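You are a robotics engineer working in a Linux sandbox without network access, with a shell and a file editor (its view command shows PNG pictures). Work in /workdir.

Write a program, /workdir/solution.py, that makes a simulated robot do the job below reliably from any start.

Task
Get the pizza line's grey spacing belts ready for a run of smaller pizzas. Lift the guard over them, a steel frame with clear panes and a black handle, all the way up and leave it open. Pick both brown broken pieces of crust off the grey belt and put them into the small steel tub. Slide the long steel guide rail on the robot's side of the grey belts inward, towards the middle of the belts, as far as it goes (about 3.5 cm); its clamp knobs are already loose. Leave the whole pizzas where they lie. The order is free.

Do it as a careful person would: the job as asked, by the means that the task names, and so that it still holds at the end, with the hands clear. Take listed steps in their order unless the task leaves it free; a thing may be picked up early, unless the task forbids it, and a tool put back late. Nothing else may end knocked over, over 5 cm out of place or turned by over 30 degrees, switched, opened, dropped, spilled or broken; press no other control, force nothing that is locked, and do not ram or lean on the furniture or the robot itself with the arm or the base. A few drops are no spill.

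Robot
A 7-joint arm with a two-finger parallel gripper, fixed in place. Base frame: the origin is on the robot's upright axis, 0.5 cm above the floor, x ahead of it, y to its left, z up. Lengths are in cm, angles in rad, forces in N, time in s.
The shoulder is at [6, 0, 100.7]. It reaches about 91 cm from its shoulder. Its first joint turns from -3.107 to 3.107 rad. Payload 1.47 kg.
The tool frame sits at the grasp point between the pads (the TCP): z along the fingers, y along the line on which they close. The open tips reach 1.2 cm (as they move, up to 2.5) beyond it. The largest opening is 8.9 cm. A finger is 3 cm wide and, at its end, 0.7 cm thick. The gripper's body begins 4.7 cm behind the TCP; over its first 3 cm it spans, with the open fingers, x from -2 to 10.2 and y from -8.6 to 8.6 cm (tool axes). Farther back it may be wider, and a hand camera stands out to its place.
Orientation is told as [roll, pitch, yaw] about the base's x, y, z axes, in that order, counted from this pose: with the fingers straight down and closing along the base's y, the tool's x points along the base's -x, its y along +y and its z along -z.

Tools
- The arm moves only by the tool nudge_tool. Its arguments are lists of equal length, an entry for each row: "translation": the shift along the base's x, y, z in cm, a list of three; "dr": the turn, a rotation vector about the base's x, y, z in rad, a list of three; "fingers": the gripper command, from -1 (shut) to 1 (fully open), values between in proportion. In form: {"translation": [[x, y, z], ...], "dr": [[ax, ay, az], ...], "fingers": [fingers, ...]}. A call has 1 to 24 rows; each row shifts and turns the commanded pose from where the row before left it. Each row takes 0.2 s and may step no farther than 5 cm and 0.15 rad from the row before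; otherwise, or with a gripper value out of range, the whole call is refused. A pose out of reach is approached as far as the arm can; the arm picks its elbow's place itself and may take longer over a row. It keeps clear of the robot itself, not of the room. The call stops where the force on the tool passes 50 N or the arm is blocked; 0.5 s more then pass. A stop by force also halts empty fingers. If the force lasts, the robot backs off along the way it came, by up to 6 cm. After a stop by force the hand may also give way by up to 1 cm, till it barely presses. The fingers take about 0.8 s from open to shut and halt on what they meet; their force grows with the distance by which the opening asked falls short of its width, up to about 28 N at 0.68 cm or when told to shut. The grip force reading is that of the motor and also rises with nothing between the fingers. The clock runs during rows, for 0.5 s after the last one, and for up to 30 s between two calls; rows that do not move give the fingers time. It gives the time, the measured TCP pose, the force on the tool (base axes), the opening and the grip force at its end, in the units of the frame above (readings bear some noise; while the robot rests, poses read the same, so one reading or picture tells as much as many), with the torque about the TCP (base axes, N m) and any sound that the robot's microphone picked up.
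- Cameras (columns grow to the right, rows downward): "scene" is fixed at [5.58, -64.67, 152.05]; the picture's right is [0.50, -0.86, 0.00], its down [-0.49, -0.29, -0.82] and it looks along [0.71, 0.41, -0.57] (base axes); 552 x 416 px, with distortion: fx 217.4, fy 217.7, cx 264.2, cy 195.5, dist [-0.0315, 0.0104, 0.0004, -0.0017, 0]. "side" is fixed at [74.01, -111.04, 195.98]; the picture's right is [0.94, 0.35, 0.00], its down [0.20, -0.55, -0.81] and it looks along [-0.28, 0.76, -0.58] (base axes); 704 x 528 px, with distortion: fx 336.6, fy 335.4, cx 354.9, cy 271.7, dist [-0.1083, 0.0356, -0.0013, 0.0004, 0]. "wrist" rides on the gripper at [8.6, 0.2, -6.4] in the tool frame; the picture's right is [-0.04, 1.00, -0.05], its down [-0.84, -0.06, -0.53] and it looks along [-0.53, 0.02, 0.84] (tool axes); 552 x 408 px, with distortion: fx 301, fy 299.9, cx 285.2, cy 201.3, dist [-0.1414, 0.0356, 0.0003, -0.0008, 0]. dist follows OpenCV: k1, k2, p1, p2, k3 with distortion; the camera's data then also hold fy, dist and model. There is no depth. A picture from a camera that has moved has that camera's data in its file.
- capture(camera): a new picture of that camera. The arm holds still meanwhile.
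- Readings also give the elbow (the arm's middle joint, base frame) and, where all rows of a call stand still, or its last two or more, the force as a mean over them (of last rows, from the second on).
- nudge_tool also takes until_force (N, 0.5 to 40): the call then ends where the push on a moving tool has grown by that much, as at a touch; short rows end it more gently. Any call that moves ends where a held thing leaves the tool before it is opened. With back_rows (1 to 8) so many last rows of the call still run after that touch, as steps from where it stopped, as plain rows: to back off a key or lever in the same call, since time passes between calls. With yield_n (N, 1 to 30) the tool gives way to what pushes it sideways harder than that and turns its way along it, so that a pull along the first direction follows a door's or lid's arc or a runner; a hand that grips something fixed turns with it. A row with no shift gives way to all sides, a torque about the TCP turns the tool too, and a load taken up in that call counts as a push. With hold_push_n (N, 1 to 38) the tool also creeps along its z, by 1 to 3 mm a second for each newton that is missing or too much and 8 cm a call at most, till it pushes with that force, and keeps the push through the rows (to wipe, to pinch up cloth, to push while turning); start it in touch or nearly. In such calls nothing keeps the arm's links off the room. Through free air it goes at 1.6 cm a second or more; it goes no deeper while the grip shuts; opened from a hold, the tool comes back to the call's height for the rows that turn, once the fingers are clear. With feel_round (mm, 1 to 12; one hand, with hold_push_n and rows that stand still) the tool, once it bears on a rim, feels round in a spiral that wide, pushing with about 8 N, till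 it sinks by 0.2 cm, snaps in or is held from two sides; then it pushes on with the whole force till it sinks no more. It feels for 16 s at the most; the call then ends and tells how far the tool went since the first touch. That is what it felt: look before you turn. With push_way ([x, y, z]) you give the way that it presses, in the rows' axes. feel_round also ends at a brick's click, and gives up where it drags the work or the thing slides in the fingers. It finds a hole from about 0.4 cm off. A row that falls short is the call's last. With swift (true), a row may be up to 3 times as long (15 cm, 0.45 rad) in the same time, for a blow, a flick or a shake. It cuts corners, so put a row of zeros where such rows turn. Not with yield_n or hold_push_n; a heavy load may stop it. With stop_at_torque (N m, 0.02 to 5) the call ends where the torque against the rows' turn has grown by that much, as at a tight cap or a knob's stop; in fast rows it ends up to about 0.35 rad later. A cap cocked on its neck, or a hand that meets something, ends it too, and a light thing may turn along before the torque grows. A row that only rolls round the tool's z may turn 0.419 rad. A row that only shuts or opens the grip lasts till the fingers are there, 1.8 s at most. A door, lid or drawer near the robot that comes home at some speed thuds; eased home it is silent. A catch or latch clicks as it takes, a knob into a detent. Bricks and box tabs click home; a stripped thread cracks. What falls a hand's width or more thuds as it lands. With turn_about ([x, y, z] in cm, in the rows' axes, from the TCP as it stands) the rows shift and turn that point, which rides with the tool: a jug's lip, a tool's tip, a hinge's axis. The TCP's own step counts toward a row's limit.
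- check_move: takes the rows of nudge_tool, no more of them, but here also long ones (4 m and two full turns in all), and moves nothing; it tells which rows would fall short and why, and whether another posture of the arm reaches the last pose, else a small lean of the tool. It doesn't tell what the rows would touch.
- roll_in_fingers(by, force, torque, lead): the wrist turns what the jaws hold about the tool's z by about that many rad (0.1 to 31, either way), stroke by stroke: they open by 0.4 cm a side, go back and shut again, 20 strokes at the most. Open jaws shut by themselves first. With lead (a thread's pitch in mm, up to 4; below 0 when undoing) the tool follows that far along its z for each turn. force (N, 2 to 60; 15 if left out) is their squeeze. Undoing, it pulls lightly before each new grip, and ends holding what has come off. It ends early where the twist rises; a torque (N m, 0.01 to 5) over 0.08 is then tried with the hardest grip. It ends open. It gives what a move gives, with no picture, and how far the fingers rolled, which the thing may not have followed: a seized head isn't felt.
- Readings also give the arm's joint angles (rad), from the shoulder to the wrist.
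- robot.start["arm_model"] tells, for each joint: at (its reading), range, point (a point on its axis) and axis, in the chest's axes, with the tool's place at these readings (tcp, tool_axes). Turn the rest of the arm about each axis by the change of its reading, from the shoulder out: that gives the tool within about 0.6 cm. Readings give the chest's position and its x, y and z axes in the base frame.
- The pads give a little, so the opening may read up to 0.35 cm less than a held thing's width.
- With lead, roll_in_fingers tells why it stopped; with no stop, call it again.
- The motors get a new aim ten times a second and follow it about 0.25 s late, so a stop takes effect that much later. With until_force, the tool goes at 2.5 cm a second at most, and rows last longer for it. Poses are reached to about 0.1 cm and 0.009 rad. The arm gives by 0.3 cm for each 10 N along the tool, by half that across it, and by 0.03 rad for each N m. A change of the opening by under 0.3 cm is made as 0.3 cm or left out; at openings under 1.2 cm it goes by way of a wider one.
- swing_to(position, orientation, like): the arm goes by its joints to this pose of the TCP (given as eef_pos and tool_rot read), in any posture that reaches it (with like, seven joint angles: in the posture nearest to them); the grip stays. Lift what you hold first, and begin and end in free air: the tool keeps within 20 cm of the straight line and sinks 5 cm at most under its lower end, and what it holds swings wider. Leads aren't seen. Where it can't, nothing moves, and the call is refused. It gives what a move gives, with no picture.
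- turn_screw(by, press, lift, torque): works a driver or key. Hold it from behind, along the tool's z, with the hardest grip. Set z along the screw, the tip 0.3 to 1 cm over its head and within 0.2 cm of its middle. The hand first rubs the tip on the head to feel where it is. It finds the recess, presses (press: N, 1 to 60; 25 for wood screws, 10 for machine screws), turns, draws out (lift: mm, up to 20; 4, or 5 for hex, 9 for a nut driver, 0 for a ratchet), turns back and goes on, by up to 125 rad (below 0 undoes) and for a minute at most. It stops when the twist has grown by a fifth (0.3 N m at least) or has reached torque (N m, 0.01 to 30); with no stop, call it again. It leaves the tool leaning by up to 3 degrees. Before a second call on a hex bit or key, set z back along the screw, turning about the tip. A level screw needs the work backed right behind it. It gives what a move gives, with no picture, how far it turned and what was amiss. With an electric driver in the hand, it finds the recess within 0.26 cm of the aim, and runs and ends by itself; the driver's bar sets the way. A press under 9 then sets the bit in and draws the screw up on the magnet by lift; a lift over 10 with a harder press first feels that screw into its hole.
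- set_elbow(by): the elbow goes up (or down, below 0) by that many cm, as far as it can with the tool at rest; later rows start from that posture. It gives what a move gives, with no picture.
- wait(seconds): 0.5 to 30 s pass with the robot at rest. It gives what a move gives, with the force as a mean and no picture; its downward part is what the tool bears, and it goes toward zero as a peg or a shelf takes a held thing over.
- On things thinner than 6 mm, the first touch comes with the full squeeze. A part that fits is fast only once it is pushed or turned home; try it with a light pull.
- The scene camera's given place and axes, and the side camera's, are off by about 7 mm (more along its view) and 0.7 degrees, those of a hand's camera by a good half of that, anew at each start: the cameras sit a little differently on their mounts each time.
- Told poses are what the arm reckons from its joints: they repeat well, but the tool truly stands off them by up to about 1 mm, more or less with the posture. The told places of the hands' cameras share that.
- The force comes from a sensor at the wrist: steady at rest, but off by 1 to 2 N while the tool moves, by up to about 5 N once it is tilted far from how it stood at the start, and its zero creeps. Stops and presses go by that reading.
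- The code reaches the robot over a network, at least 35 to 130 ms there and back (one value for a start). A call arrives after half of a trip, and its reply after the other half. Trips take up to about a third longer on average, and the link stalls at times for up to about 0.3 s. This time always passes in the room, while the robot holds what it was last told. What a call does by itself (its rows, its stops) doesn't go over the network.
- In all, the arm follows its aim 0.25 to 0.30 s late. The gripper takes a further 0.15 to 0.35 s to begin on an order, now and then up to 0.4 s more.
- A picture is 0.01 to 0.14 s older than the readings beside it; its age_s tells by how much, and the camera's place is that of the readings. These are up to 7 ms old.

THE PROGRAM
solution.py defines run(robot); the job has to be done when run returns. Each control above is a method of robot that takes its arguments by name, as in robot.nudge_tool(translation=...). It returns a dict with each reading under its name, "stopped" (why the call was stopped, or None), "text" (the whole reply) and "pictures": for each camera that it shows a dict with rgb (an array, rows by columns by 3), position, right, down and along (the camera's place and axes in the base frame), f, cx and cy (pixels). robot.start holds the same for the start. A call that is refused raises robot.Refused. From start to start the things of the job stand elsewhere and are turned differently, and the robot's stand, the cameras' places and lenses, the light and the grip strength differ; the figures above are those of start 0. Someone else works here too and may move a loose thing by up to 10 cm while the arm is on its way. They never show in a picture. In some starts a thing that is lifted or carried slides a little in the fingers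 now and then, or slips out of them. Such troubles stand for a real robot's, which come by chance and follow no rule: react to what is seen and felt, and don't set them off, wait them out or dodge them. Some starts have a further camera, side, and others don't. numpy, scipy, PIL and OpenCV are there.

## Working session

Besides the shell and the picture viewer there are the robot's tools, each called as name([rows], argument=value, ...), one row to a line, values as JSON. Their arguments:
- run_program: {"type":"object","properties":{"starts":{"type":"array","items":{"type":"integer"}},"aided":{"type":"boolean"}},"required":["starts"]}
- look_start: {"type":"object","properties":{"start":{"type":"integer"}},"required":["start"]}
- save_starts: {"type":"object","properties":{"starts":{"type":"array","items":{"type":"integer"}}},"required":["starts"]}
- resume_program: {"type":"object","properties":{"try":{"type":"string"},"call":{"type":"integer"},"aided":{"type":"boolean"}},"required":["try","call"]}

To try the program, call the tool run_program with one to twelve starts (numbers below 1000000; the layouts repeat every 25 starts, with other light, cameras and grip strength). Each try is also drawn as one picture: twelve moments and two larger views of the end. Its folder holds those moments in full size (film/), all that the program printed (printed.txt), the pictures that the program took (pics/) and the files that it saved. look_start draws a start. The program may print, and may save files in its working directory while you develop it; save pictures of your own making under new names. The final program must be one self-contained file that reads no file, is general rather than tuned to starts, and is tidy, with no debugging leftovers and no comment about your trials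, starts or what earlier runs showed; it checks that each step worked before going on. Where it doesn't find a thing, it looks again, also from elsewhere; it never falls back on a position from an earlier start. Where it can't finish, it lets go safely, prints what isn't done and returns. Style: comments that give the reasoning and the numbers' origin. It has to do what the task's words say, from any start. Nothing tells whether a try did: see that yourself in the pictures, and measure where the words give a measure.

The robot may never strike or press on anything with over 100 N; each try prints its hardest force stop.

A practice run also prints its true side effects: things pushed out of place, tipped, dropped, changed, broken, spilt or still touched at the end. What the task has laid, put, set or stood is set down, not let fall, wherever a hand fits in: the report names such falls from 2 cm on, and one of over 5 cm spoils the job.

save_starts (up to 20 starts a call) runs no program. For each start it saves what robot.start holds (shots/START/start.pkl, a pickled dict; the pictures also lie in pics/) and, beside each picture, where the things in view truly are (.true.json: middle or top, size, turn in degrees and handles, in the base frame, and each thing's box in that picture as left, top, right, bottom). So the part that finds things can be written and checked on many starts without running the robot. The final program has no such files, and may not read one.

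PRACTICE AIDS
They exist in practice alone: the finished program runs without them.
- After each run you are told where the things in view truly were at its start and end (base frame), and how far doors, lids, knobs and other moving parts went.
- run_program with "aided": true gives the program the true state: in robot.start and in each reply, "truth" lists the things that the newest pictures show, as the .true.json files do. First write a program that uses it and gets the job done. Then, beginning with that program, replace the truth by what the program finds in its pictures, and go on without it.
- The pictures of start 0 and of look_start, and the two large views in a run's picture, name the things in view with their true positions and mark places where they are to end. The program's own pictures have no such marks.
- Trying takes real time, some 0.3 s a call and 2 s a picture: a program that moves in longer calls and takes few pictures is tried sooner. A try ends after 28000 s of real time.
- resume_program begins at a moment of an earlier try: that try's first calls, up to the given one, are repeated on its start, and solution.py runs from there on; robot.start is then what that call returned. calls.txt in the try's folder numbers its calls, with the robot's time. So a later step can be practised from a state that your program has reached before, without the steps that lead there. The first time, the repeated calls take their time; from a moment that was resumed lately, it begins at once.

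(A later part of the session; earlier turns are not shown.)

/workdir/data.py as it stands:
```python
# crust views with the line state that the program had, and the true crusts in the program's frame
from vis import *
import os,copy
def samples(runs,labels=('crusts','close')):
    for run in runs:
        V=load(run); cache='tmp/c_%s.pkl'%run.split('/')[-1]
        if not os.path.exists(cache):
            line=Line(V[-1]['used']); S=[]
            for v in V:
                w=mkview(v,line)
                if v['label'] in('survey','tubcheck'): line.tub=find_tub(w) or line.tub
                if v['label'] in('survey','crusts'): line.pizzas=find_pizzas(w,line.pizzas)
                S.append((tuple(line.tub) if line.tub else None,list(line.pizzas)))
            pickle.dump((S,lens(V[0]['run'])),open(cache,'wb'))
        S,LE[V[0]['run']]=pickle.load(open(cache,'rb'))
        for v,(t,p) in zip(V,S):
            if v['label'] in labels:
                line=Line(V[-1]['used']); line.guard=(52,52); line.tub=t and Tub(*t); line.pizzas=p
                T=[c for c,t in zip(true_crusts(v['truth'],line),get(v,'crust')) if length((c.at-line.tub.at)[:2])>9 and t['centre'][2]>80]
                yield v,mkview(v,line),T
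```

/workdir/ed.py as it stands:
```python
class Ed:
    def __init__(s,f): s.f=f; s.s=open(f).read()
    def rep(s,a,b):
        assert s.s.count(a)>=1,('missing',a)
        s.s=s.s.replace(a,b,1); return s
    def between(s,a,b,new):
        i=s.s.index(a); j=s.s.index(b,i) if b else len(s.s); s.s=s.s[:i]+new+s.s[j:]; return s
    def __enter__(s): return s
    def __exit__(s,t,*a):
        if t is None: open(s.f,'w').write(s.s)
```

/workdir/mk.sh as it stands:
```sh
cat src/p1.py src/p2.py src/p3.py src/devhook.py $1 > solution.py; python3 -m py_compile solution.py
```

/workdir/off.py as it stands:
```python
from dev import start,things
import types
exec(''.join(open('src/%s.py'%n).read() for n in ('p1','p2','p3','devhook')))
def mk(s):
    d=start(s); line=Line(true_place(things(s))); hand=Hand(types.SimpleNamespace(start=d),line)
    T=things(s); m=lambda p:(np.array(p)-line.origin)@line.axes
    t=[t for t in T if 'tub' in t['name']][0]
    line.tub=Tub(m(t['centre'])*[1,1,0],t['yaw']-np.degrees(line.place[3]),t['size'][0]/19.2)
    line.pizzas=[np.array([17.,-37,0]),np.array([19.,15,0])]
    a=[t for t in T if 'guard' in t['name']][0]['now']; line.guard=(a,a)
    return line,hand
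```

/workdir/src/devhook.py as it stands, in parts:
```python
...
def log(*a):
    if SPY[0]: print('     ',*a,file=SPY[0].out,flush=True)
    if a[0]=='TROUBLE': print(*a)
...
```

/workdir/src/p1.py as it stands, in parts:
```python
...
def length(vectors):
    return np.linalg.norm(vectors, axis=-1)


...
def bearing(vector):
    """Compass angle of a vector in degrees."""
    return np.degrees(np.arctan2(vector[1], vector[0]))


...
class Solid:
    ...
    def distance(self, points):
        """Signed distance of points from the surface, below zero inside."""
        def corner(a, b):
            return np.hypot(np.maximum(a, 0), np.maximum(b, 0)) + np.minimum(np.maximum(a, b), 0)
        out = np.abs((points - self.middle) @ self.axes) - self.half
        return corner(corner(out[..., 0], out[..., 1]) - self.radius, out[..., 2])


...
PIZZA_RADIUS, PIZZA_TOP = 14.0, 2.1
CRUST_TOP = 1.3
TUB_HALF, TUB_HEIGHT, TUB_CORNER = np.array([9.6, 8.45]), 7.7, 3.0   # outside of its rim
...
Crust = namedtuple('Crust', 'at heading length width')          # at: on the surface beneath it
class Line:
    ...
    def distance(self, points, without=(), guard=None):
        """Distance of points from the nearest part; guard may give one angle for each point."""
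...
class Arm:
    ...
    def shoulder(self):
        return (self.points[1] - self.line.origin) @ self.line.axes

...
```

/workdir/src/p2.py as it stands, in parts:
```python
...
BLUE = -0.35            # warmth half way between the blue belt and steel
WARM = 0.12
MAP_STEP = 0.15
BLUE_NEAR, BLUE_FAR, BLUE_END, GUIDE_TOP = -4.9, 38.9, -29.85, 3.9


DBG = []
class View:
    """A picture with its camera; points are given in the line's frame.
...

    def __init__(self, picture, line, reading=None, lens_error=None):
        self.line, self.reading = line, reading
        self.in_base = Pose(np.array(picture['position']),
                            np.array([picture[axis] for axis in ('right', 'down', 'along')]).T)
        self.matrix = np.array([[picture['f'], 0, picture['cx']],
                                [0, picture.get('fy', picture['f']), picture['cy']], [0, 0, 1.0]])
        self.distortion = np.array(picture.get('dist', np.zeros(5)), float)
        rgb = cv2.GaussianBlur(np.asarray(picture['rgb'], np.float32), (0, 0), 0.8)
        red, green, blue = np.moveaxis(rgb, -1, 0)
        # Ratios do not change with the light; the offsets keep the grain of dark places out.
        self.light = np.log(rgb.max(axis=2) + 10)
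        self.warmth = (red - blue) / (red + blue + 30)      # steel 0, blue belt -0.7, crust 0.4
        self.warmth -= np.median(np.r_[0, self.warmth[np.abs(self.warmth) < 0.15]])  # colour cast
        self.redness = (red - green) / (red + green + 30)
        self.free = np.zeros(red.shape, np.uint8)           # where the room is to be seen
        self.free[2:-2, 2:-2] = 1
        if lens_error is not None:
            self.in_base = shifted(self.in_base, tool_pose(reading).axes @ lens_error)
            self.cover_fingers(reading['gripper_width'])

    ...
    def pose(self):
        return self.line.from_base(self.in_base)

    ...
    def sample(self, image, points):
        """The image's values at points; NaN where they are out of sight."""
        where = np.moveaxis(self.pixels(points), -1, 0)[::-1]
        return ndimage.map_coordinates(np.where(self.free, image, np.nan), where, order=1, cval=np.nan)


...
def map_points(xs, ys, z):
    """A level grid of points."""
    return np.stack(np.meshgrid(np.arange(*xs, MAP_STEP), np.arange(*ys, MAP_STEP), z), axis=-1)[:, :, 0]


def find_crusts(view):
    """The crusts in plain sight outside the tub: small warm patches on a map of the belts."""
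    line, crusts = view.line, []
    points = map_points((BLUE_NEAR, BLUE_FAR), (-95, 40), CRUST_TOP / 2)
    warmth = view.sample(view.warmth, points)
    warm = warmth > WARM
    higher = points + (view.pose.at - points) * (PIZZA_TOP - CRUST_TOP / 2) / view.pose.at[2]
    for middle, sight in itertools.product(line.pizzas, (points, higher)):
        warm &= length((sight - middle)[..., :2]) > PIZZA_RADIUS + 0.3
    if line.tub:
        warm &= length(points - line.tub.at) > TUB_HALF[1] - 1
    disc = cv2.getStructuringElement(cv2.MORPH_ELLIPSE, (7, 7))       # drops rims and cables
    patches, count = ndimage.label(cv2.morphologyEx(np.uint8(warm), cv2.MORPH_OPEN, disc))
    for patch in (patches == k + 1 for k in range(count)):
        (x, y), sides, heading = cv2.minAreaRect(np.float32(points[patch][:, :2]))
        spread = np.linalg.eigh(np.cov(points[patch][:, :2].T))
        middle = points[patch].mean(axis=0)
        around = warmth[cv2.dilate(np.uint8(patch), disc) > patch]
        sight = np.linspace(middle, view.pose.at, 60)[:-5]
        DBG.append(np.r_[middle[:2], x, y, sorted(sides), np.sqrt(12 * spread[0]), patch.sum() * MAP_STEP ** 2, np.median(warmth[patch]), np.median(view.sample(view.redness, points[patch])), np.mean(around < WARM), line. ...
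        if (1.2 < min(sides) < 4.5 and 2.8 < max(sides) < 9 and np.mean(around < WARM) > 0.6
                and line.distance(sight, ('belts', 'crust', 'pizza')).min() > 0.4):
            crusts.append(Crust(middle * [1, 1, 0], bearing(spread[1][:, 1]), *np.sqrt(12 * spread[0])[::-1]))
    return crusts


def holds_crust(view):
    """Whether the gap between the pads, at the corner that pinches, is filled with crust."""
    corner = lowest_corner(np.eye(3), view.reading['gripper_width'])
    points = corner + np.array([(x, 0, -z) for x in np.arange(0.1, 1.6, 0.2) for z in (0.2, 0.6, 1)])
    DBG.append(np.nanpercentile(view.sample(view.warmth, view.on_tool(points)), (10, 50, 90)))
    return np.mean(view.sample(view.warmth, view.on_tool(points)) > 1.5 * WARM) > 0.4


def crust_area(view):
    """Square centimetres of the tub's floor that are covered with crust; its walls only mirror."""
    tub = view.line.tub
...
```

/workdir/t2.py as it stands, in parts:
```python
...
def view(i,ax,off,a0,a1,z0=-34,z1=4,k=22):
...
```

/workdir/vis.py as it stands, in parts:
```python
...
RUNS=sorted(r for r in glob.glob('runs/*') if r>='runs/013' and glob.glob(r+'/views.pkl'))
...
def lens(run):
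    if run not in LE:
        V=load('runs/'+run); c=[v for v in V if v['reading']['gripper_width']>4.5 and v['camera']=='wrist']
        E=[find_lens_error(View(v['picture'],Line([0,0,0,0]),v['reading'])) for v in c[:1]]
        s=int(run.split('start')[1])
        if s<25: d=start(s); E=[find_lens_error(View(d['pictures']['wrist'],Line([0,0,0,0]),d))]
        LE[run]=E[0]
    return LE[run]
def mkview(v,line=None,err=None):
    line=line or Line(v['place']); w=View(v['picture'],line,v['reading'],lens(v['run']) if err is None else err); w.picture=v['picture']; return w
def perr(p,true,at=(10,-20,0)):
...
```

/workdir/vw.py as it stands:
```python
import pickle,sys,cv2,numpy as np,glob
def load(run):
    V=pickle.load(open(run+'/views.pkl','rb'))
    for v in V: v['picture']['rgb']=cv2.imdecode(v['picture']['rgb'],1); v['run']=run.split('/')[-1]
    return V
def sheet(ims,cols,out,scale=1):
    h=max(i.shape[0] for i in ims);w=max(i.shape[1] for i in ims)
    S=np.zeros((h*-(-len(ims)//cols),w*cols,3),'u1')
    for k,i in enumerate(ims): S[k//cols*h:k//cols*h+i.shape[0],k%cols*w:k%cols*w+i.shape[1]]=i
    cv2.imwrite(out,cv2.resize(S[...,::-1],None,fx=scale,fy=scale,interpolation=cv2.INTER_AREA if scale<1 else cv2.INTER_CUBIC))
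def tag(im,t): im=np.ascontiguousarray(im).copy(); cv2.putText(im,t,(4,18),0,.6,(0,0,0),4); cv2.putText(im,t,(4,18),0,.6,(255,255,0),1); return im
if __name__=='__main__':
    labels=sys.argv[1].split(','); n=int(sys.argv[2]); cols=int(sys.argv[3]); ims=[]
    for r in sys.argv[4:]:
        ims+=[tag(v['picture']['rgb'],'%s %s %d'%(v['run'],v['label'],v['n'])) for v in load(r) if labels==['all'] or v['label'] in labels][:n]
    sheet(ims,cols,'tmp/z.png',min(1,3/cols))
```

```bash
cd /workdir && python3 - <<'E'
from ed import Ed
with Ed('src/p2.py') as e:
    e.rep("reading=None, lens_error=None):","reading=None, lens_error=None, cast=None):")
    e.between("        red, green, blue = np.moveaxis(rgb, -1, 0)","        self.free = ",'''        if cast is None:                    # in a wide view, what is nearly grey is truly grey
            tints = (rgb + 1) / (rgb + 1).mean(axis=2, keepdims=True)
            cast = np.median(np.vstack([np.ones(3), tints[np.ptp(tints, axis=2) < 0.35]]), axis=0)
        self.cast = cast
        red, green, blue = np.moveaxis(rgb / cast, -1, 0)
        # Ratios do not change with the light; the offsets keep the grain of dark places out.
        self.light = np.log(rgb.max(axis=2) + 10)
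        self.warmth = (red - blue) / (red + blue + 30)
        self.redness = (red - green) / (red + green + 30)
''')
    e.between("def find_crusts(view):","def holds_crust",'''def find_crusts(view):
    """The crusts in plain sight outside the tub: small brown patches on a map of the belts."""
    line, eye, crusts = view.line, view.pose.at, []
    points = map_points((BLUE_NEAR, BLUE_FAR), (-95, 40), CRUST_TOP / 2)
    raised = points + (eye - points) * PIZZA_TOP / (eye[2] - CRUST_TOP / 2)
    warmth, redness = view.sample(view.warmth, points), view.sample(view.redness, points)

    def from_pizza(spots):
        return np.min([length((spots - middle)[..., :2]) for middle in line.pizzas]
                      + [np.full(spots.shape[:-1], 99)], axis=0) - PIZZA_RADIUS

    brown = (warmth > BROWN) & (np.abs(redness - 0.4 * warmth) < 0.22 * warmth)
    # Against a belt the pale broken edges show as well; against a pizza's label only the brown.
    mask = np.where(np.minimum(from_pizza(points), from_pizza(raised)) > 0.3, warmth > WARM, brown)
    if line.tub:
        mask &= length(points - line.tub.at) > TUB_HALF[1] - 1
    mask = cv2.morphologyEx(np.uint8(mask), cv2.MORPH_CLOSE, np.ones((2, 2)))
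    disc = cv2.getStructuringElement(cv2.MORPH_ELLIPSE, (DISC, DISC))     # 1.4 cm: drops rims and cables
    patches, count = ndimage.label(cv2.morphologyEx(mask, cv2.MORPH_OPEN, disc))
    for patch in (patches == k + 1 for k in range(count)):
        on_pizza = from_pizza(raised[patch].mean(axis=0)) < 0
        spots = (raised if on_pizza else points)[patch]
        middle = spots.mean(axis=0)
        spread, ways = np.linalg.eigh(np.cov(spots[:, :2].T))
        width, long = np.sqrt(12 * spread) + 0.5 * on_pizza          # sides of a like rectangle
        in_sight = ~np.isnan(warmth[cv2.dilate(np.uint8(patch), disc) > patch])
        sight = np.linspace(middle, eye, 60)[:-5]
        ok = (1.7 < width < 4.5 and 3.2 < long < 9 and brown[patch].mean() > 0.4 and in_sight.mean() > 0.75
                and line.distance(sight, ('belts', 'crust', 'pizza')).min() > 0.4)
        DBG.append(np.r_[middle, bearing(ways[:, 1]), width, long, patch.sum() * MAP_STEP ** 2 / np.sqrt(144 * np.linalg.det(np.cov(points[patch][:, :2].T))), np.median(warmth[patch]), brown[patch].mean(), in_sight.mean(), line.distance(sight, ('belts', 'crust', 'pizza')).min(), ok])
        if ok:
            crusts.append(Crust(middle - Z * CRUST_TOP / 2, bearing(ways[:, 1]), long, width))
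    return crusts


''')
    e.rep("WARM = 0.12\n","WARM = 0.12\nBROWN = 0.23\nDISC = 9\n")
E
python3 - <<'E'
import re
s=open('/workdir/vis.py').read()
s=s.replace("w=View(v['picture'],line,v['reading'],lens(v['run']) if err is None else err)","w=View(v['picture'],line,v['reading'],lens(v['run']) if err is None else err,cast(v['run']))")
s+='''CA={}
def cast(run):
    if run not in CA: CA[run]=View([v for v in load('runs/'+run) if v['label']=='survey'][-1]['picture'],None).cast
    return CA[run]
'''
open('/workdir/vis.py','w').write(s)
E
cat > t30.py <<'E'
from data import *
import sys
runs=[r for r in RUNS if r>='runs/017'] if len(sys.argv)<2 else sys.argv[1:]
E=[]
for v,w,T in samples(runs):
    DBG.clear(); C=find_crusts(w); name='%s %d %s'%(v['run'][4:],v['n'],v['label'])
    for d in DBG:
        t=[t for t in T if length(t.at[:2]-d[:2])<2.5]
        if t:
            t=t[0]; e=np.r_[d[:2]-t.at[:2],(d[3]-t.heading+90)%180-90,d[4]-t.width,d[5]-t.length]
            if t.at[2] or not d[-1] or t.at[1]<-20: print('true ',name,t.at,'err',e,d[6:])
            else: E.append(np.r_[e,d[6:]])
        elif d[-1] or d[4]>1.5 and d[5]>2.8 and d[8]>.25 and d[10]>0: print('FALSE' if d[-1] else 'near ',name,d)
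    for t in T:
        if not any(length(t.at[:2]-d[:2])<2.5 for d in DBG) and not np.isnan(w.sample(w.warmth,(t.at+Z)[None])[0]): print('MISS ',name,t.at)
print(len(E)); print(np.min(E,0)); print(np.mean(E,0)); print(np.max(E,0))
E
OMP_NUM_THREADS=1 python3 t30.py
```

```text
true  start0 35 close [ 23.27 -13.45   0.  ] err [-0.76  0.2  48.06 -0.41 -1.34] [1.03  nan 0.78 0.72 4.76 0.  ]
near  start0 59 close [  21.66    1.07    0.65 -166.78    1.54    3.21    0.99    0.35    0.92    1.      2.85    0.  ]
true  start0 75 crusts [ 11.88 -23.38   0.  ] err [ 0.37  0.85  5.67 -0.37  0.52] [1.02 0.33 0.81 1.   8.34 1.  ]
true  start0 79 close [ 11.88 -23.38   0.  ] err [ 0.29  0.52  7.1  -0.5   0.5 ] [1.02 0.35 0.83 1.   6.29 1.  ]
near  start18 36 crusts [  19.26    1.8     0.65 -157.06    1.81    2.95    1.01    0.32    0.95    1.      6.32    0.  ]
FALSE start18 61 crusts [  19.08    1.79    0.65 -168.86    1.78    3.23    0.97    0.32    0.94    1.      6.4     1.  ]
FALSE start18 67 close [  18.93    1.97    0.65 -162.4     2.23    3.39    0.95    0.33    0.92    1.      1.91    1.  ]
near  start38 62 close [  17.71    1.33    0.65 -176.68    1.64    3.34    0.98    0.34    0.92    1.      3.46    0.  ]
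near  start44 72 close [  22.27    2.08    0.65 -150.53    1.88    2.97    1.      0.32    0.94    1.      2.98    0.  ]
FALSE start205 31 crusts [  18.62    1.51    0.65 -168.93    1.74    3.27    0.98    0.34    0.94    1.      6.58    1.  ]
FALSE start205 56 crusts [  18.63    1.55    0.65 -167.02    1.79    3.27    0.97    0.33    0.94    1.      6.57    1.  ]
FALSE start205 62 close [  18.43    1.51    0.65 -171.92    2.4     4.22    0.91    0.34    0.91    1.      3.04    1.  ]
FALSE start205 83 crusts [  18.66    1.55    0.65 -166.15    1.78    3.34    0.96    0.33    0.93    1.      6.54    1.  ]
FALSE start205 83 crusts [  7.54   9.6    2.75 135.77   2.59   3.56   0.95   0.36   0.88   1.     1.64   1.  ]
FALSE start207 64 close [  22.73    2.25    0.65 -150.15    1.89    3.62    0.95    0.33    0.93    1.      3.26    1.  ]
true  start208 34 close [ 22.98 -12.81   0.  ] err [-1.27 -0.25 81.75 -1.21 -1.57] [1.02  nan 0.72 0.63 5.16 0.  ]
FALSE start210 30 crusts [ 24.96   4.1    2.75 148.57   1.96   3.32   0.92   0.33   0.93   1.     1.82   1.  ]
FALSE start210 30 crusts [  7.57   9.44   2.75 141.71   2.76   3.52   1.02   0.37   0.91   1.     1.45   1.  ]
near  start210 30 crusts [ 13.43  23.29   2.75 149.9    2.52   2.84   1.03   0.31   0.92   1.     2.32   0.  ]
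FALSE start210 54 crusts [ 25.04   4.16   2.75 142.44   2.07   3.21   0.9    0.34   0.92   1.     1.77   1.  ]
FALSE start210 54 crusts [  7.58   9.44   2.75 141.98   2.74   3.54   1.03   0.37   0.92   1.     1.42   1.  ]
near  start210 54 crusts [ 13.46  23.33   2.75 153.81   2.49   2.86   1.03   0.32   0.92   1.     2.37   0.  ]
near  start210 60 close [ 34.99 -32.03   0.65  92.19   1.65   7.58   1.01   0.23   0.5    0.95   0.01   0.  ]
near  start210 81 crusts [ 24.97   4.1    2.75 138.87   2.27   3.13   0.9    0.34   0.94   1.     1.83   0.  ]
FALSE start210 81 crusts [  7.53   9.36   2.75 152.2    2.91   3.49   1.03   0.34   0.91   1.     1.5    1.  ]
FALSE start210 87 crusts [ 24.99   4.15   2.75 146.97   2.12   3.26   0.9    0.33   0.94   1.     1.82   1.  ]
FALSE start210 87 crusts [  7.58   9.44   2.75 140.46   2.77   3.52   1.02   0.36   0.92   1.     1.47   1.  ]
near  start210 87 crusts [ 13.47  23.32   2.75 154.74   2.5    2.86   1.03   0.32   0.92   1.     2.3    0.  ]
FALSE start210 93 crusts [  7.57   9.44   2.75 141.47   2.77   3.5    1.02   0.37   0.9    1.     1.51   1.  ]
FALSE start210 99 crusts [  7.58   9.42   2.75 140.44   2.73   3.53   1.03   0.37   0.92   1.     1.52   1.  ]
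near  start210 99 crusts [ 25.96  17.82   2.75 135.83   1.98   2.8    1.02    nan   0.89   0.72   0.37   0.  ]
near  start210 99 crusts [ 13.46  23.31   2.75 153.81   2.49   2.86   1.03   0.31   0.91   1.     2.25   0.  ]
FALSE start210 105 crusts [  7.53   9.32   2.75 143.47   2.5    3.68   0.96   0.38   0.93   1.     1.5    1.  ]
near  start210 105 crusts [ 13.44  23.29   2.75 148.57   2.52   2.84   1.03   0.31   0.9    1.     2.32   0.  ]
near  start210 111 crusts [  18.11    0.71    2.75 -157.91    2.14    2.9     1.02    0.33    0.94    1.      5.15    0.  ]
near  start210 111 crusts [ 19.82   3.56   2.75 118.88   2.44   2.98   0.99   0.29   0.88   1.     3.09   0.  ]
FALSE start210 111 crusts [  7.57   9.41   2.75 141.28   2.71   3.54   1.02   0.37   0.91   1.     1.51   1.  ]
near  start210 111 crusts [ 13.45  23.3    2.75 151.32   2.45   2.86   1.03   0.31   0.91   1.     2.26   0.  ]
FALSE start216 31 crusts [  12.75    2.5     2.75 -176.37    2.44    3.29    1.02    0.34    0.94    1.      6.04    1.  ]
near  start216 35 close [ 13.22   2.06   2.75 160.61   2.13   3.01   1.     0.41   0.94   1.     4.89   0.  ]
FALSE start216 56 crusts [ 12.82   2.46   2.75 177.04   2.47   3.22   1.02   0.34   0.94   1.     6.05   1.  ]
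near  start216 61 close [ 13.38   1.83   2.75 169.91   2.24   3.05   1.03   0.39   0.94   1.     4.02   0.  ]
near  start216 82 crusts [ 12.82   2.51   2.75 177.55   2.38   3.18   1.03   0.35   0.94   1.     6.03   0.  ]
FALSE start217 60 close [  19.96    1.09    0.65 -165.28    2.04    3.93    0.92    0.33    0.9     1.      3.13    1.  ]
true  start220 38 close [ 22.92 -12.67   0.  ] err [-0.84  0.07 30.3  -0.48 -1.27] [1.03  nan 0.78 0.74 3.73 0.  ]
near  start221 61 close [ 17.58   1.2    0.65 170.95   1.57   7.41   0.92   0.34   0.91   1.     3.65   0.  ]
true  start301 35 close [ 22.84 -12.53   0.  ] err [-0.95 -0.25 73.14 -0.56 -1.59] [1.03  nan 0.78 0.68 4.29 0.  ]
true  start301 52 crusts [ 14.43 -41.57   2.1 ] err [ 0.11  0.69 -0.46  0.35  0.21] [0.97 0.33 0.93 0.95 6.71 1.  ]
true  start301 57 close [ 14.43 -41.57   2.1 ] err [-0.13  0.23  0.96 -0.07  0.12] [0.95 0.34 0.93 1.   8.73 1.  ]
true  start301 99 crusts [ 10.34 -27.65   2.1 ] err [ 0.44  0.25  4.62 -0.01  0.17] [1.01 0.32 0.92 1.   7.3  1.  ]
true  start301 103 close [ 10.34 -27.65   2.1 ] err [ 0.21  0.12  3.82 -0.3   0.27] [1.   0.34 0.93 1.   4.61 1.  ]
FALSE start302 32 crusts [  7.81  10.57   2.75 123.23   2.54   3.36   1.02   0.37   0.91   1.     1.89   1.  ]
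true  start302 53 crusts [ 13.34 -27.6    2.1 ] err [ 0.12  0.32 -0.26 -0.02  0.38] [0.94 0.31 0.93 1.   5.21 1.  ]
FALSE start302 53 crusts [  7.74  10.56   2.75 131.67   2.67   3.41   1.02   0.36   0.9    1.     1.92   1.  ]
true  start302 58 close [ 13.34 -27.6    2.1 ] err [ 0.09  0.25  0.86 -0.03  0.4 ] [0.94 0.31 0.93 1.   3.78 1.  ]
FALSE start302 78 crusts [  7.78  10.59   2.75 127.23   2.56   3.38   1.02   0.37   0.89   1.     1.93   1.  ]
near  start302 84 close [  18.42    2.06    0.65 -156.71    2.04    3.13    0.98    0.33    0.92    1.      3.39    0.  ]
true  start302 102 crusts [ 11.3  -25.93   2.1 ] err [ 0.33  0.47  8.   -0.33  0.28] [0.96 0.31 0.91 1.   6.79 1.  ]
FALSE start302 102 crusts [  7.75  10.63   2.75 129.73   2.59   3.45   1.02   0.36   0.9    1.     1.91   1.  ]
true  start302 107 close [ 11.3  -25.93   2.1 ] err [ 0.22  0.41  7.62 -0.32  0.6 ] [0.93 0.31 0.92 1.   5.04 1.  ]
FALSE start302 128 crusts [  7.78  10.55   2.75 129.87   2.62   3.44   1.02   0.36   0.89   1.     1.98   1.  ]
true  start313 57 close [ 13.14 -40.61   2.1 ] err [-0.32  0.17 -3.22 -0.12 -0.18] [ 1.    0.32  0.93  1.   10.    1.  ]
FALSE start313 82 close [  17.4     1.65    0.65 -175.71    1.86    3.67    0.96    0.3     0.92    1.      2.27    1.  ]
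true  start313 100 crusts [  9.8  -37.29   2.1 ] err [ 0.63  0.11 11.46 -0.19  0.23] [1.   0.32 0.91 0.97 9.05 1.  ]
true  start313 105 close [  9.8  -37.29   2.1 ] err [ 0.2   0.35 12.35 -0.12  0.38] [ 0.99  0.33  0.91  1.   10.    1.  ]
FALSE start322 31 crusts [  16.23    0.48    2.75 -161.58    2.05    3.45    1.      0.33    0.96    1.      6.84    1.  ]
near  start322 31 crusts [  6.61   9.92   2.75 137.56   2.77   3.5    1.02   0.35   0.92   1.     0.21   0.  ]
true  start322 52 crusts [ 12.09 -34.89   2.1 ] err [ 0.03  1.07 -0.06  0.35  0.26] [0.97 0.35 0.93 1.   7.3  1.  ]
near  start322 52 crusts [  16.32    0.82    2.75 -159.14    2.14    2.92    1.02    0.33    0.95    1.      6.66    0.  ]
FALSE start322 52 crusts [ 23.45   3.74   2.75 139.08   2.1    3.38   0.94   0.32   0.94   1.     2.82   1.  ]
near  start322 52 crusts [ 13.2   23.8    2.75 146.94   2.52   2.8    1.04   0.3    0.93   1.     0.99   0.  ]
true  start322 60 close [ 12.09 -34.89   2.1 ] err [ 0.14  0.35  1.93 -0.02  0.2 ] [0.97 0.36 0.92 1.   5.16 1.  ]
near  start322 79 crusts [  16.5     0.71    2.75 -153.56    2.19    2.97    1.02    0.34    0.94    1.      6.61    0.  ]
FALSE start322 79 crusts [ 23.55   3.63   2.75 137.53   2.05   3.31   0.88   0.32   0.94   1.     2.88   1.  ]
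near  start322 79 crusts [  6.6   10.18   2.75 140.19   2.79   3.5    1.02   0.35   0.91   1.     0.24   0.  ]
near  start322 79 crusts [ 13.38  23.67   2.75 146.91   2.49   2.82   1.04   0.29   0.9    1.     0.94   0.  ]
FALSE start322 84 close [  17.16    1.78    0.65 -174.62    1.75    3.88    0.96    0.35    0.92    1.      3.67    1.  ]
true  start322 102 crusts [ 10.83 -27.22   2.1 ] err [ 0.03  0.36 21.76  0.13  0.51] [0.97 0.34 0.94 1.   7.95 1.  ]
near  start322 102 crusts [  16.53    0.7     2.75 -151.47    2.13    3.07    1.02    0.34    0.93    1.      6.59    0.  ]
FALSE start322 102 crusts [ 23.59   3.49   2.75 126.39   2.25   3.35   0.91   0.31   0.94   1.     2.94   1.  ]
near  start322 102 crusts [  6.6   10.16   2.75 138.74   2.74   3.53   1.02   0.35   0.9    1.     0.21   0.  ]
true  start322 105 close [ 10.83 -27.22   2.1 ] err [ 0.14  0.46  0.38 -0.51  0.3 ] [1.   0.36 0.94 1.   4.86 1.  ]
FALSE start322 105 close [ 18.02   1.47   0.65 171.74   2.97   5.2    0.83    nan   0.94   0.83   4.6    1.  ]
near  start322 125 crusts [  16.4     0.81    2.75 -157.69    2.14    3.06    1.02    0.33    0.94    1.      6.62    0.  ]
near  start322 125 crusts [ 23.39   3.87   2.75 128.9    2.13   2.85   0.94   0.33   0.94   1.     2.77   0.  ]
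near  start322 125 crusts [  6.46  10.32   2.75 138.3    2.8    3.53   1.01   0.35   0.92   1.     0.01   0.  ]
true  start323 36 close [ 23.31 -12.42   0.  ] err [ -1.47  -0.26 -89.25  -1.28  -1.94] [1.03  nan 0.73 0.65 4.2  0.  ]
true  start323 53 crusts [ 13.62 -34.23   2.1 ] err [ 0.02  0.54 -0.69  0.11  0.39] [0.9  0.29 0.93 1.   6.19 1.  ]
true  start323 57 close [ 13.62 -34.23   2.1 ] err [-0.07  0.35  0.84 -0.09  0.28] [0.92 0.29 0.92 1.   4.93 1.  ]
true  start323 99 crusts [ 10.68 -36.86   2.1 ] err [ 0.27  0.45  0.41 -0.6   0.07] [0.96 0.29 0.92 1.   8.95 1.  ]
true  start323 104 close [ 10.68 -36.86   2.1 ] err [-0.12  0.35  5.15 -0.63  0.48] [0.95 0.3  0.93 1.   6.24 1.  ]
true  start324 35 close [ 22.94 -12.23   0.  ] err [-0.9  -0.2  49.99 -0.46 -1.57] [1.03  nan 0.81 0.72 4.43 0.  ]
FALSE start324 121 crusts [ 30.56  14.95   2.75 137.26   2.92   5.24   0.93   0.42   0.92   1.     0.55   1.  ]
near  start324 121 crusts [25.98 29.69  0.65 93.55  1.51  5.73  1.01  0.33  0.83  0.97  0.28  0.  ]
FALSE start324 166 crusts [ 30.55  15.32   2.75 140.85   2.72   5.24   0.96   0.41   0.91   1.     0.65   1.  ]
near  start324 166 crusts [25.95 29.69  0.65 94.46  1.6   4.94  1.01  0.32  0.84  0.9   0.3   0.  ]
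126
[-0.28 -0.08 -3.3  -0.46 -0.18  0.97   nan  0.63  0.78  1.53  1.  ]
[ 0.13  0.17  5.54 -0.12  0.34  1.01   nan  0.73  0.99  5.51  1.  ]
[ 0.34  0.75 16.2   0.27  0.57  1.03   nan  0.84  1.    8.96  1.  ]
```

```bash
cd /workdir && for f in $(grep -l "carry None" runs/01[789]*/spy.txt); do echo $f; grep -B4 -A14 "carry None" $f | grep -E "^[0-9]+ (swing|nudge|capture)" | sed 's/ F\[[^]]*\]//' | awk '/overtub/{exit} !/capture/{print}' | cut -c1-120; done
```

```text
runs/018_start207/spy.txt
70 nudge_tool {'until_force': 10} t152 p[ 16.09 -15.98   8.03] w1.63 g0 q[-0.07  0.46 -0.34  1.7   2.31  0.17 -2.22]
72 swing_to  t160 p[ 14.31 -10.81  10.2 ] w1.63 g0 q[-0.19  0.39 -0.23  1.81  2.19  0.54 -1.97]
73 swing_to  t161 p[ 8.93 -6.02 13.81] w1.63 g0 q[-0.36  0.32 -0.07  1.93  2.07  0.9  -1.73]
74 swing_to  t163 p[ 14.02 -12.46  48.77] w1.63 g0 q[-0.43  0.17  0.04  1.36  1.54  0.41 -1.42]
75 swing_to  t166 p[ 20.69 -23.92  39.96] w1.63 g0 q[-0.66  0.34 -0.01  1.22  1.02  0.73 -0.82]
76 swing_to  t167 p[ 21.45 -43.69  25.82] w1.63 g0 q[-0.9   0.5  -0.04  1.08  0.51  1.05 -0.24]
77 swing_to  t169 p[ 11.11 -68.24  14.44] w1.63 g0 q[-1.11  0.67 -0.1   0.93  0.    1.38  0.35]
runs/018_start211/spy.txt
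71 nudge_tool {'until_force': 10} t145 p[ 16.01 -16.1    8.1 ] w1.66 g0 q[-0.15  0.51 -0.19  1.59  2.22  0.09 -2.15]
73 swing_to  t152 p[ 10.18 -20.18  15.33] w1.66 g0 q[-0.13  0.22 -0.19  1.79  2.29 -0.04 -2.04]
74 swing_to  t154 p[-1.48 -3.75 57.1 ] w1.66 g0 q[-0.14 -0.02 -0.04  1.45  1.83  0.5  -1.78]
75 swing_to  t156 p[ 12.59 -16.46  45.95] w1.66 g0 q[-0.46  0.19 -0.04  1.33  1.28  0.68 -1.34]
76 swing_to  t157 p[ 20.04 -38.77  30.26] w1.66 g0 q[-0.78  0.4  -0.06  1.22  0.76  0.87 -0.9 ]
77 swing_to  t160 p[ 14.26 -67.27  14.77] w1.66 g1 q[-1.09  0.6  -0.08  1.11  0.23  1.05 -0.46]
runs/018_start214/spy.txt
69 nudge_tool {'until_force': 10} t139 p[ 15.97 -15.97   8.07] w1.51 g1 q[-0.53  0.59  0.1   1.44  2.13 -0.03 -2.18]
71 swing_to  t146 p[12.47 -6.6  13.32] w1.51 g0 q[-0.61  0.49  0.21  1.57  1.95  0.37 -1.82]
72 swing_to  t148 p[  4.95 -13.92  35.35] w1.51 g0 q[-0.55  0.02  0.18  1.7   1.96  0.06 -1.71]
73 swing_to  t149 p[-10.49 -23.23  51.27] w1.51 g0 q[-0.63 -0.46  0.3   1.86  1.94 -0.26 -1.58]
74 swing_to  t152 p[-10.59 -21.42  44.59] w1.51 g0 q[-0.48 -0.51  0.18  2.    2.08 -0.16 -1.42]
75 swing_to  t153 p[  5.13 -24.37  53.22] w1.51 g0 q[-0.51 -0.07 -0.08  1.53  1.71  0.25 -1.  ]
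76 swing_to  t155 p[ 17.08 -27.08  45.92] w1.51 g0 q[-0.65  0.36 -0.21  1.09  1.18  0.67 -0.41]
77 swing_to  t156 p[ 18.82 -43.96  29.14] w1.51 g0 q[-0.9   0.48 -0.19  1.07  0.64  0.93 -0.23]
runs/018_start220/spy.txt
72 nudge_tool {'until_force': 10} t149 p[ 15.97 -16.25   8.05] w1.36 g0 q[-0.39  0.52 -0.13  1.59  2.23  0.11 -2.21]
74 swing_to  t155 p[12.7  -8.77 12.27] w1.36 g1 q[-0.34  0.42 -0.12  1.69  2.04  0.35 -2.01]
75 swing_to  t157 p[ 6.58 -7.65 34.59] w1.36 g1 q[-0.26  0.07 -0.11  1.71  1.88  0.25 -2.  ]
76 swing_to  t158 p[ 16.38 -17.7   34.8 ] w1.36 g0 q[-0.62  0.29 -0.07  1.41  1.28  0.64 -1.45]
77 swing_to  t160 p[ 19.7  -38.41  25.  ] w1.36 g1 q[-0.98  0.51 -0.04  1.13  0.68  1.03 -0.93]
78 swing_to  t162 p[  9.48 -69.08  14.62] w1.36 g0 q[-1.33  0.72 -0.02  0.84  0.08  1.42 -0.38]
runs/018_start221/spy.txt
67 nudge_tool {'until_force': 10} t140 p[ 16.25 -16.4    8.07] w1.43 g0 q[-0.34  0.46 -0.14  1.66  2.31  0.13 -2.29]
69 swing_to  t148 p[14.32 -7.86  7.69] w1.43 g0 q[-0.33  0.52  0.01  1.62  1.82  0.05 -1.86]
70 swing_to  t150 p[13.53 -4.94 15.38] w1.43 g1 q[-0.39  0.43 -0.07  1.6   1.4   0.55 -1.18]
71 swing_to  t151 p[ 6.61 -8.57 16.38] w1.43 g1 q[-0.41  0.34 -0.19  1.58  0.99  1.06 -0.49]
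72 swing_to  t154 p[ 16.51 -39.58  53.46] w1.43 g0 q[-0.98  0.28 -0.06  0.96  0.9   0.93 -0.72]
73 swing_to  t156 p[ 20.9  -52.64  33.04] w1.43 g0 q[-1.1   0.5  -0.07  0.95  0.48  1.06 -0.38]
74 swing_to  t157 p[ 16.49 -67.58  14.52] w1.43 g0 q[-1.2   0.7  -0.1   0.94  0.07  1.19 -0.03]
```

```bash
cd /workdir && cat fake.py; python3 - <<'E'
from off import *
for s in range(25):
    l,h=mk(s); sh=h.arm.shoulder(); print(s,sh.round(0),l.tub.at[:2].round(0),round(length((l.tub.at-sh)[:2])),end=' | ' if s%3<2 else '\n')
E
```

```text
# kinematic stand-in for the robot, for testing plans offline with the truth stubs
from off import *
import off,copy
class Fake:
    class Refused(Exception): pass
    def __init__(s,n):
        s.line,s.h=mk(n); s.start=dict(start(n)); T=copy.deepcopy(things(n)); s.r=dict(s.start); s.log=[]
        L0=Line(true_place(things(0))); mv=lambda p:(((np.array(p)-L0.origin)@L0.axes)@s.line.axes.T+s.line.origin).tolist()
        T=[t for t in T if 'crust' not in t['name']]+[dict(t,centre=mv(t['centre']),corners=mv(t['corners'])) for t in things(0) if 'crust' in t['name']]
        s.start['truth']=s.T=T
    def ret(s,q,w=None):
        at,ax,_,_=s.h.arm.forward(q[None]); P=s.line.to_base(Pose(at[0],ax[0]))
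        s.r=dict(s.r,eef_pos=P.at,tool_rot=Rotation.from_matrix(P.axes@FINGERS_DOWN).as_euler('xyz'),stopped=None,truth=s.T); s.r['joint angles']=q
        if w is not None: s.r['gripper_width']=w
        s.h.reading=s.r; return s.r
    def swing_to(s,like,**k): s.log.append('s'); return s.ret(np.array(like))
    def nudge_tool(s,translation,dr,fingers,**k):
        P=s.line.to_base(s.h.pose); q=s.h.joints[None]
        for t,r in zip(translation,dr):
            P=Pose(P.at+t,turn(r)@P.axes); q,ok=s.h.arm.solve(q,s.line.from_base(P),10)
        return s.ret(q[0],4.45*(fingers[-1]+1))
    def capture(s,camera): s.log.append(' %s%s '%(LABEL[0],s.h.joints.round(1))); return dict(pictures=s.start['pictures'])
if __name__=='__main__':
    import sys
    for n in map(int,sys.argv[1:]):
        f=Fake(n); S=Spy(f); SPY[0]=S; t=time.time(); job=Job(f); job.find_line(); job.see_guard(0)
        print(n,'t%.1f'%(time.time()-t),''.join(f.log))
0 [-60. -45.  11.] [ 16. -66.] 79 | 1 [-56. -46.  10.] [ 10. -69.] 69 | 2 [-54. -41.  11.] [ 11. -69.] 71
3 [-54. -44.  10.] [ 13. -68.] 71 | 4 [-52. -45.  11.] [ 16. -69.] 72 | 5 [-52. -48.  10.] [ 13. -68.] 68
6 [-58. -44.  11.] [  9. -70.] 71 | 7 [-51. -39.  11.] [ 11. -68.] 68 | 8 [-61. -39.  10.] [ 13. -66.] 79
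9 [-54. -43.  11.] [  3. -68.] 63 | 10 [-57. -44.  10.] [  7. -70.] 69 | 11 [-53. -40.  10.] [ 16. -69.] 74
12 [-49. -40.  10.] [ 13. -67.] 68 | 13 [-54. -33.  11.] [ 15. -68.] 78 | 14 [-55. -40.  10.] [ 12. -67.] 73
15 [-59. -29.  11.] [  3. -67.] 72 | 16 [-54. -46.  10.] [ 18. -68.] 75 | 17 [-56. -42.  11.] [ 12. -68.] 74
18 [-52. -51.  12.] [ 10. -66.] 64 | 19 [-44. -23.  11.] [  5. -65.] 65 | 20 [-53. -40.  11.] [ 11. -69.] 70
21 [-51. -40.  11.] [ 17. -68.] 73 | 22 [-60. -40.  11.] [ 15. -68.] 80 | 23 [-53. -44.  11.] [ 23. -69.] 80
24 [-55. -44.  10.] [  7. -69.] 67 | 
```

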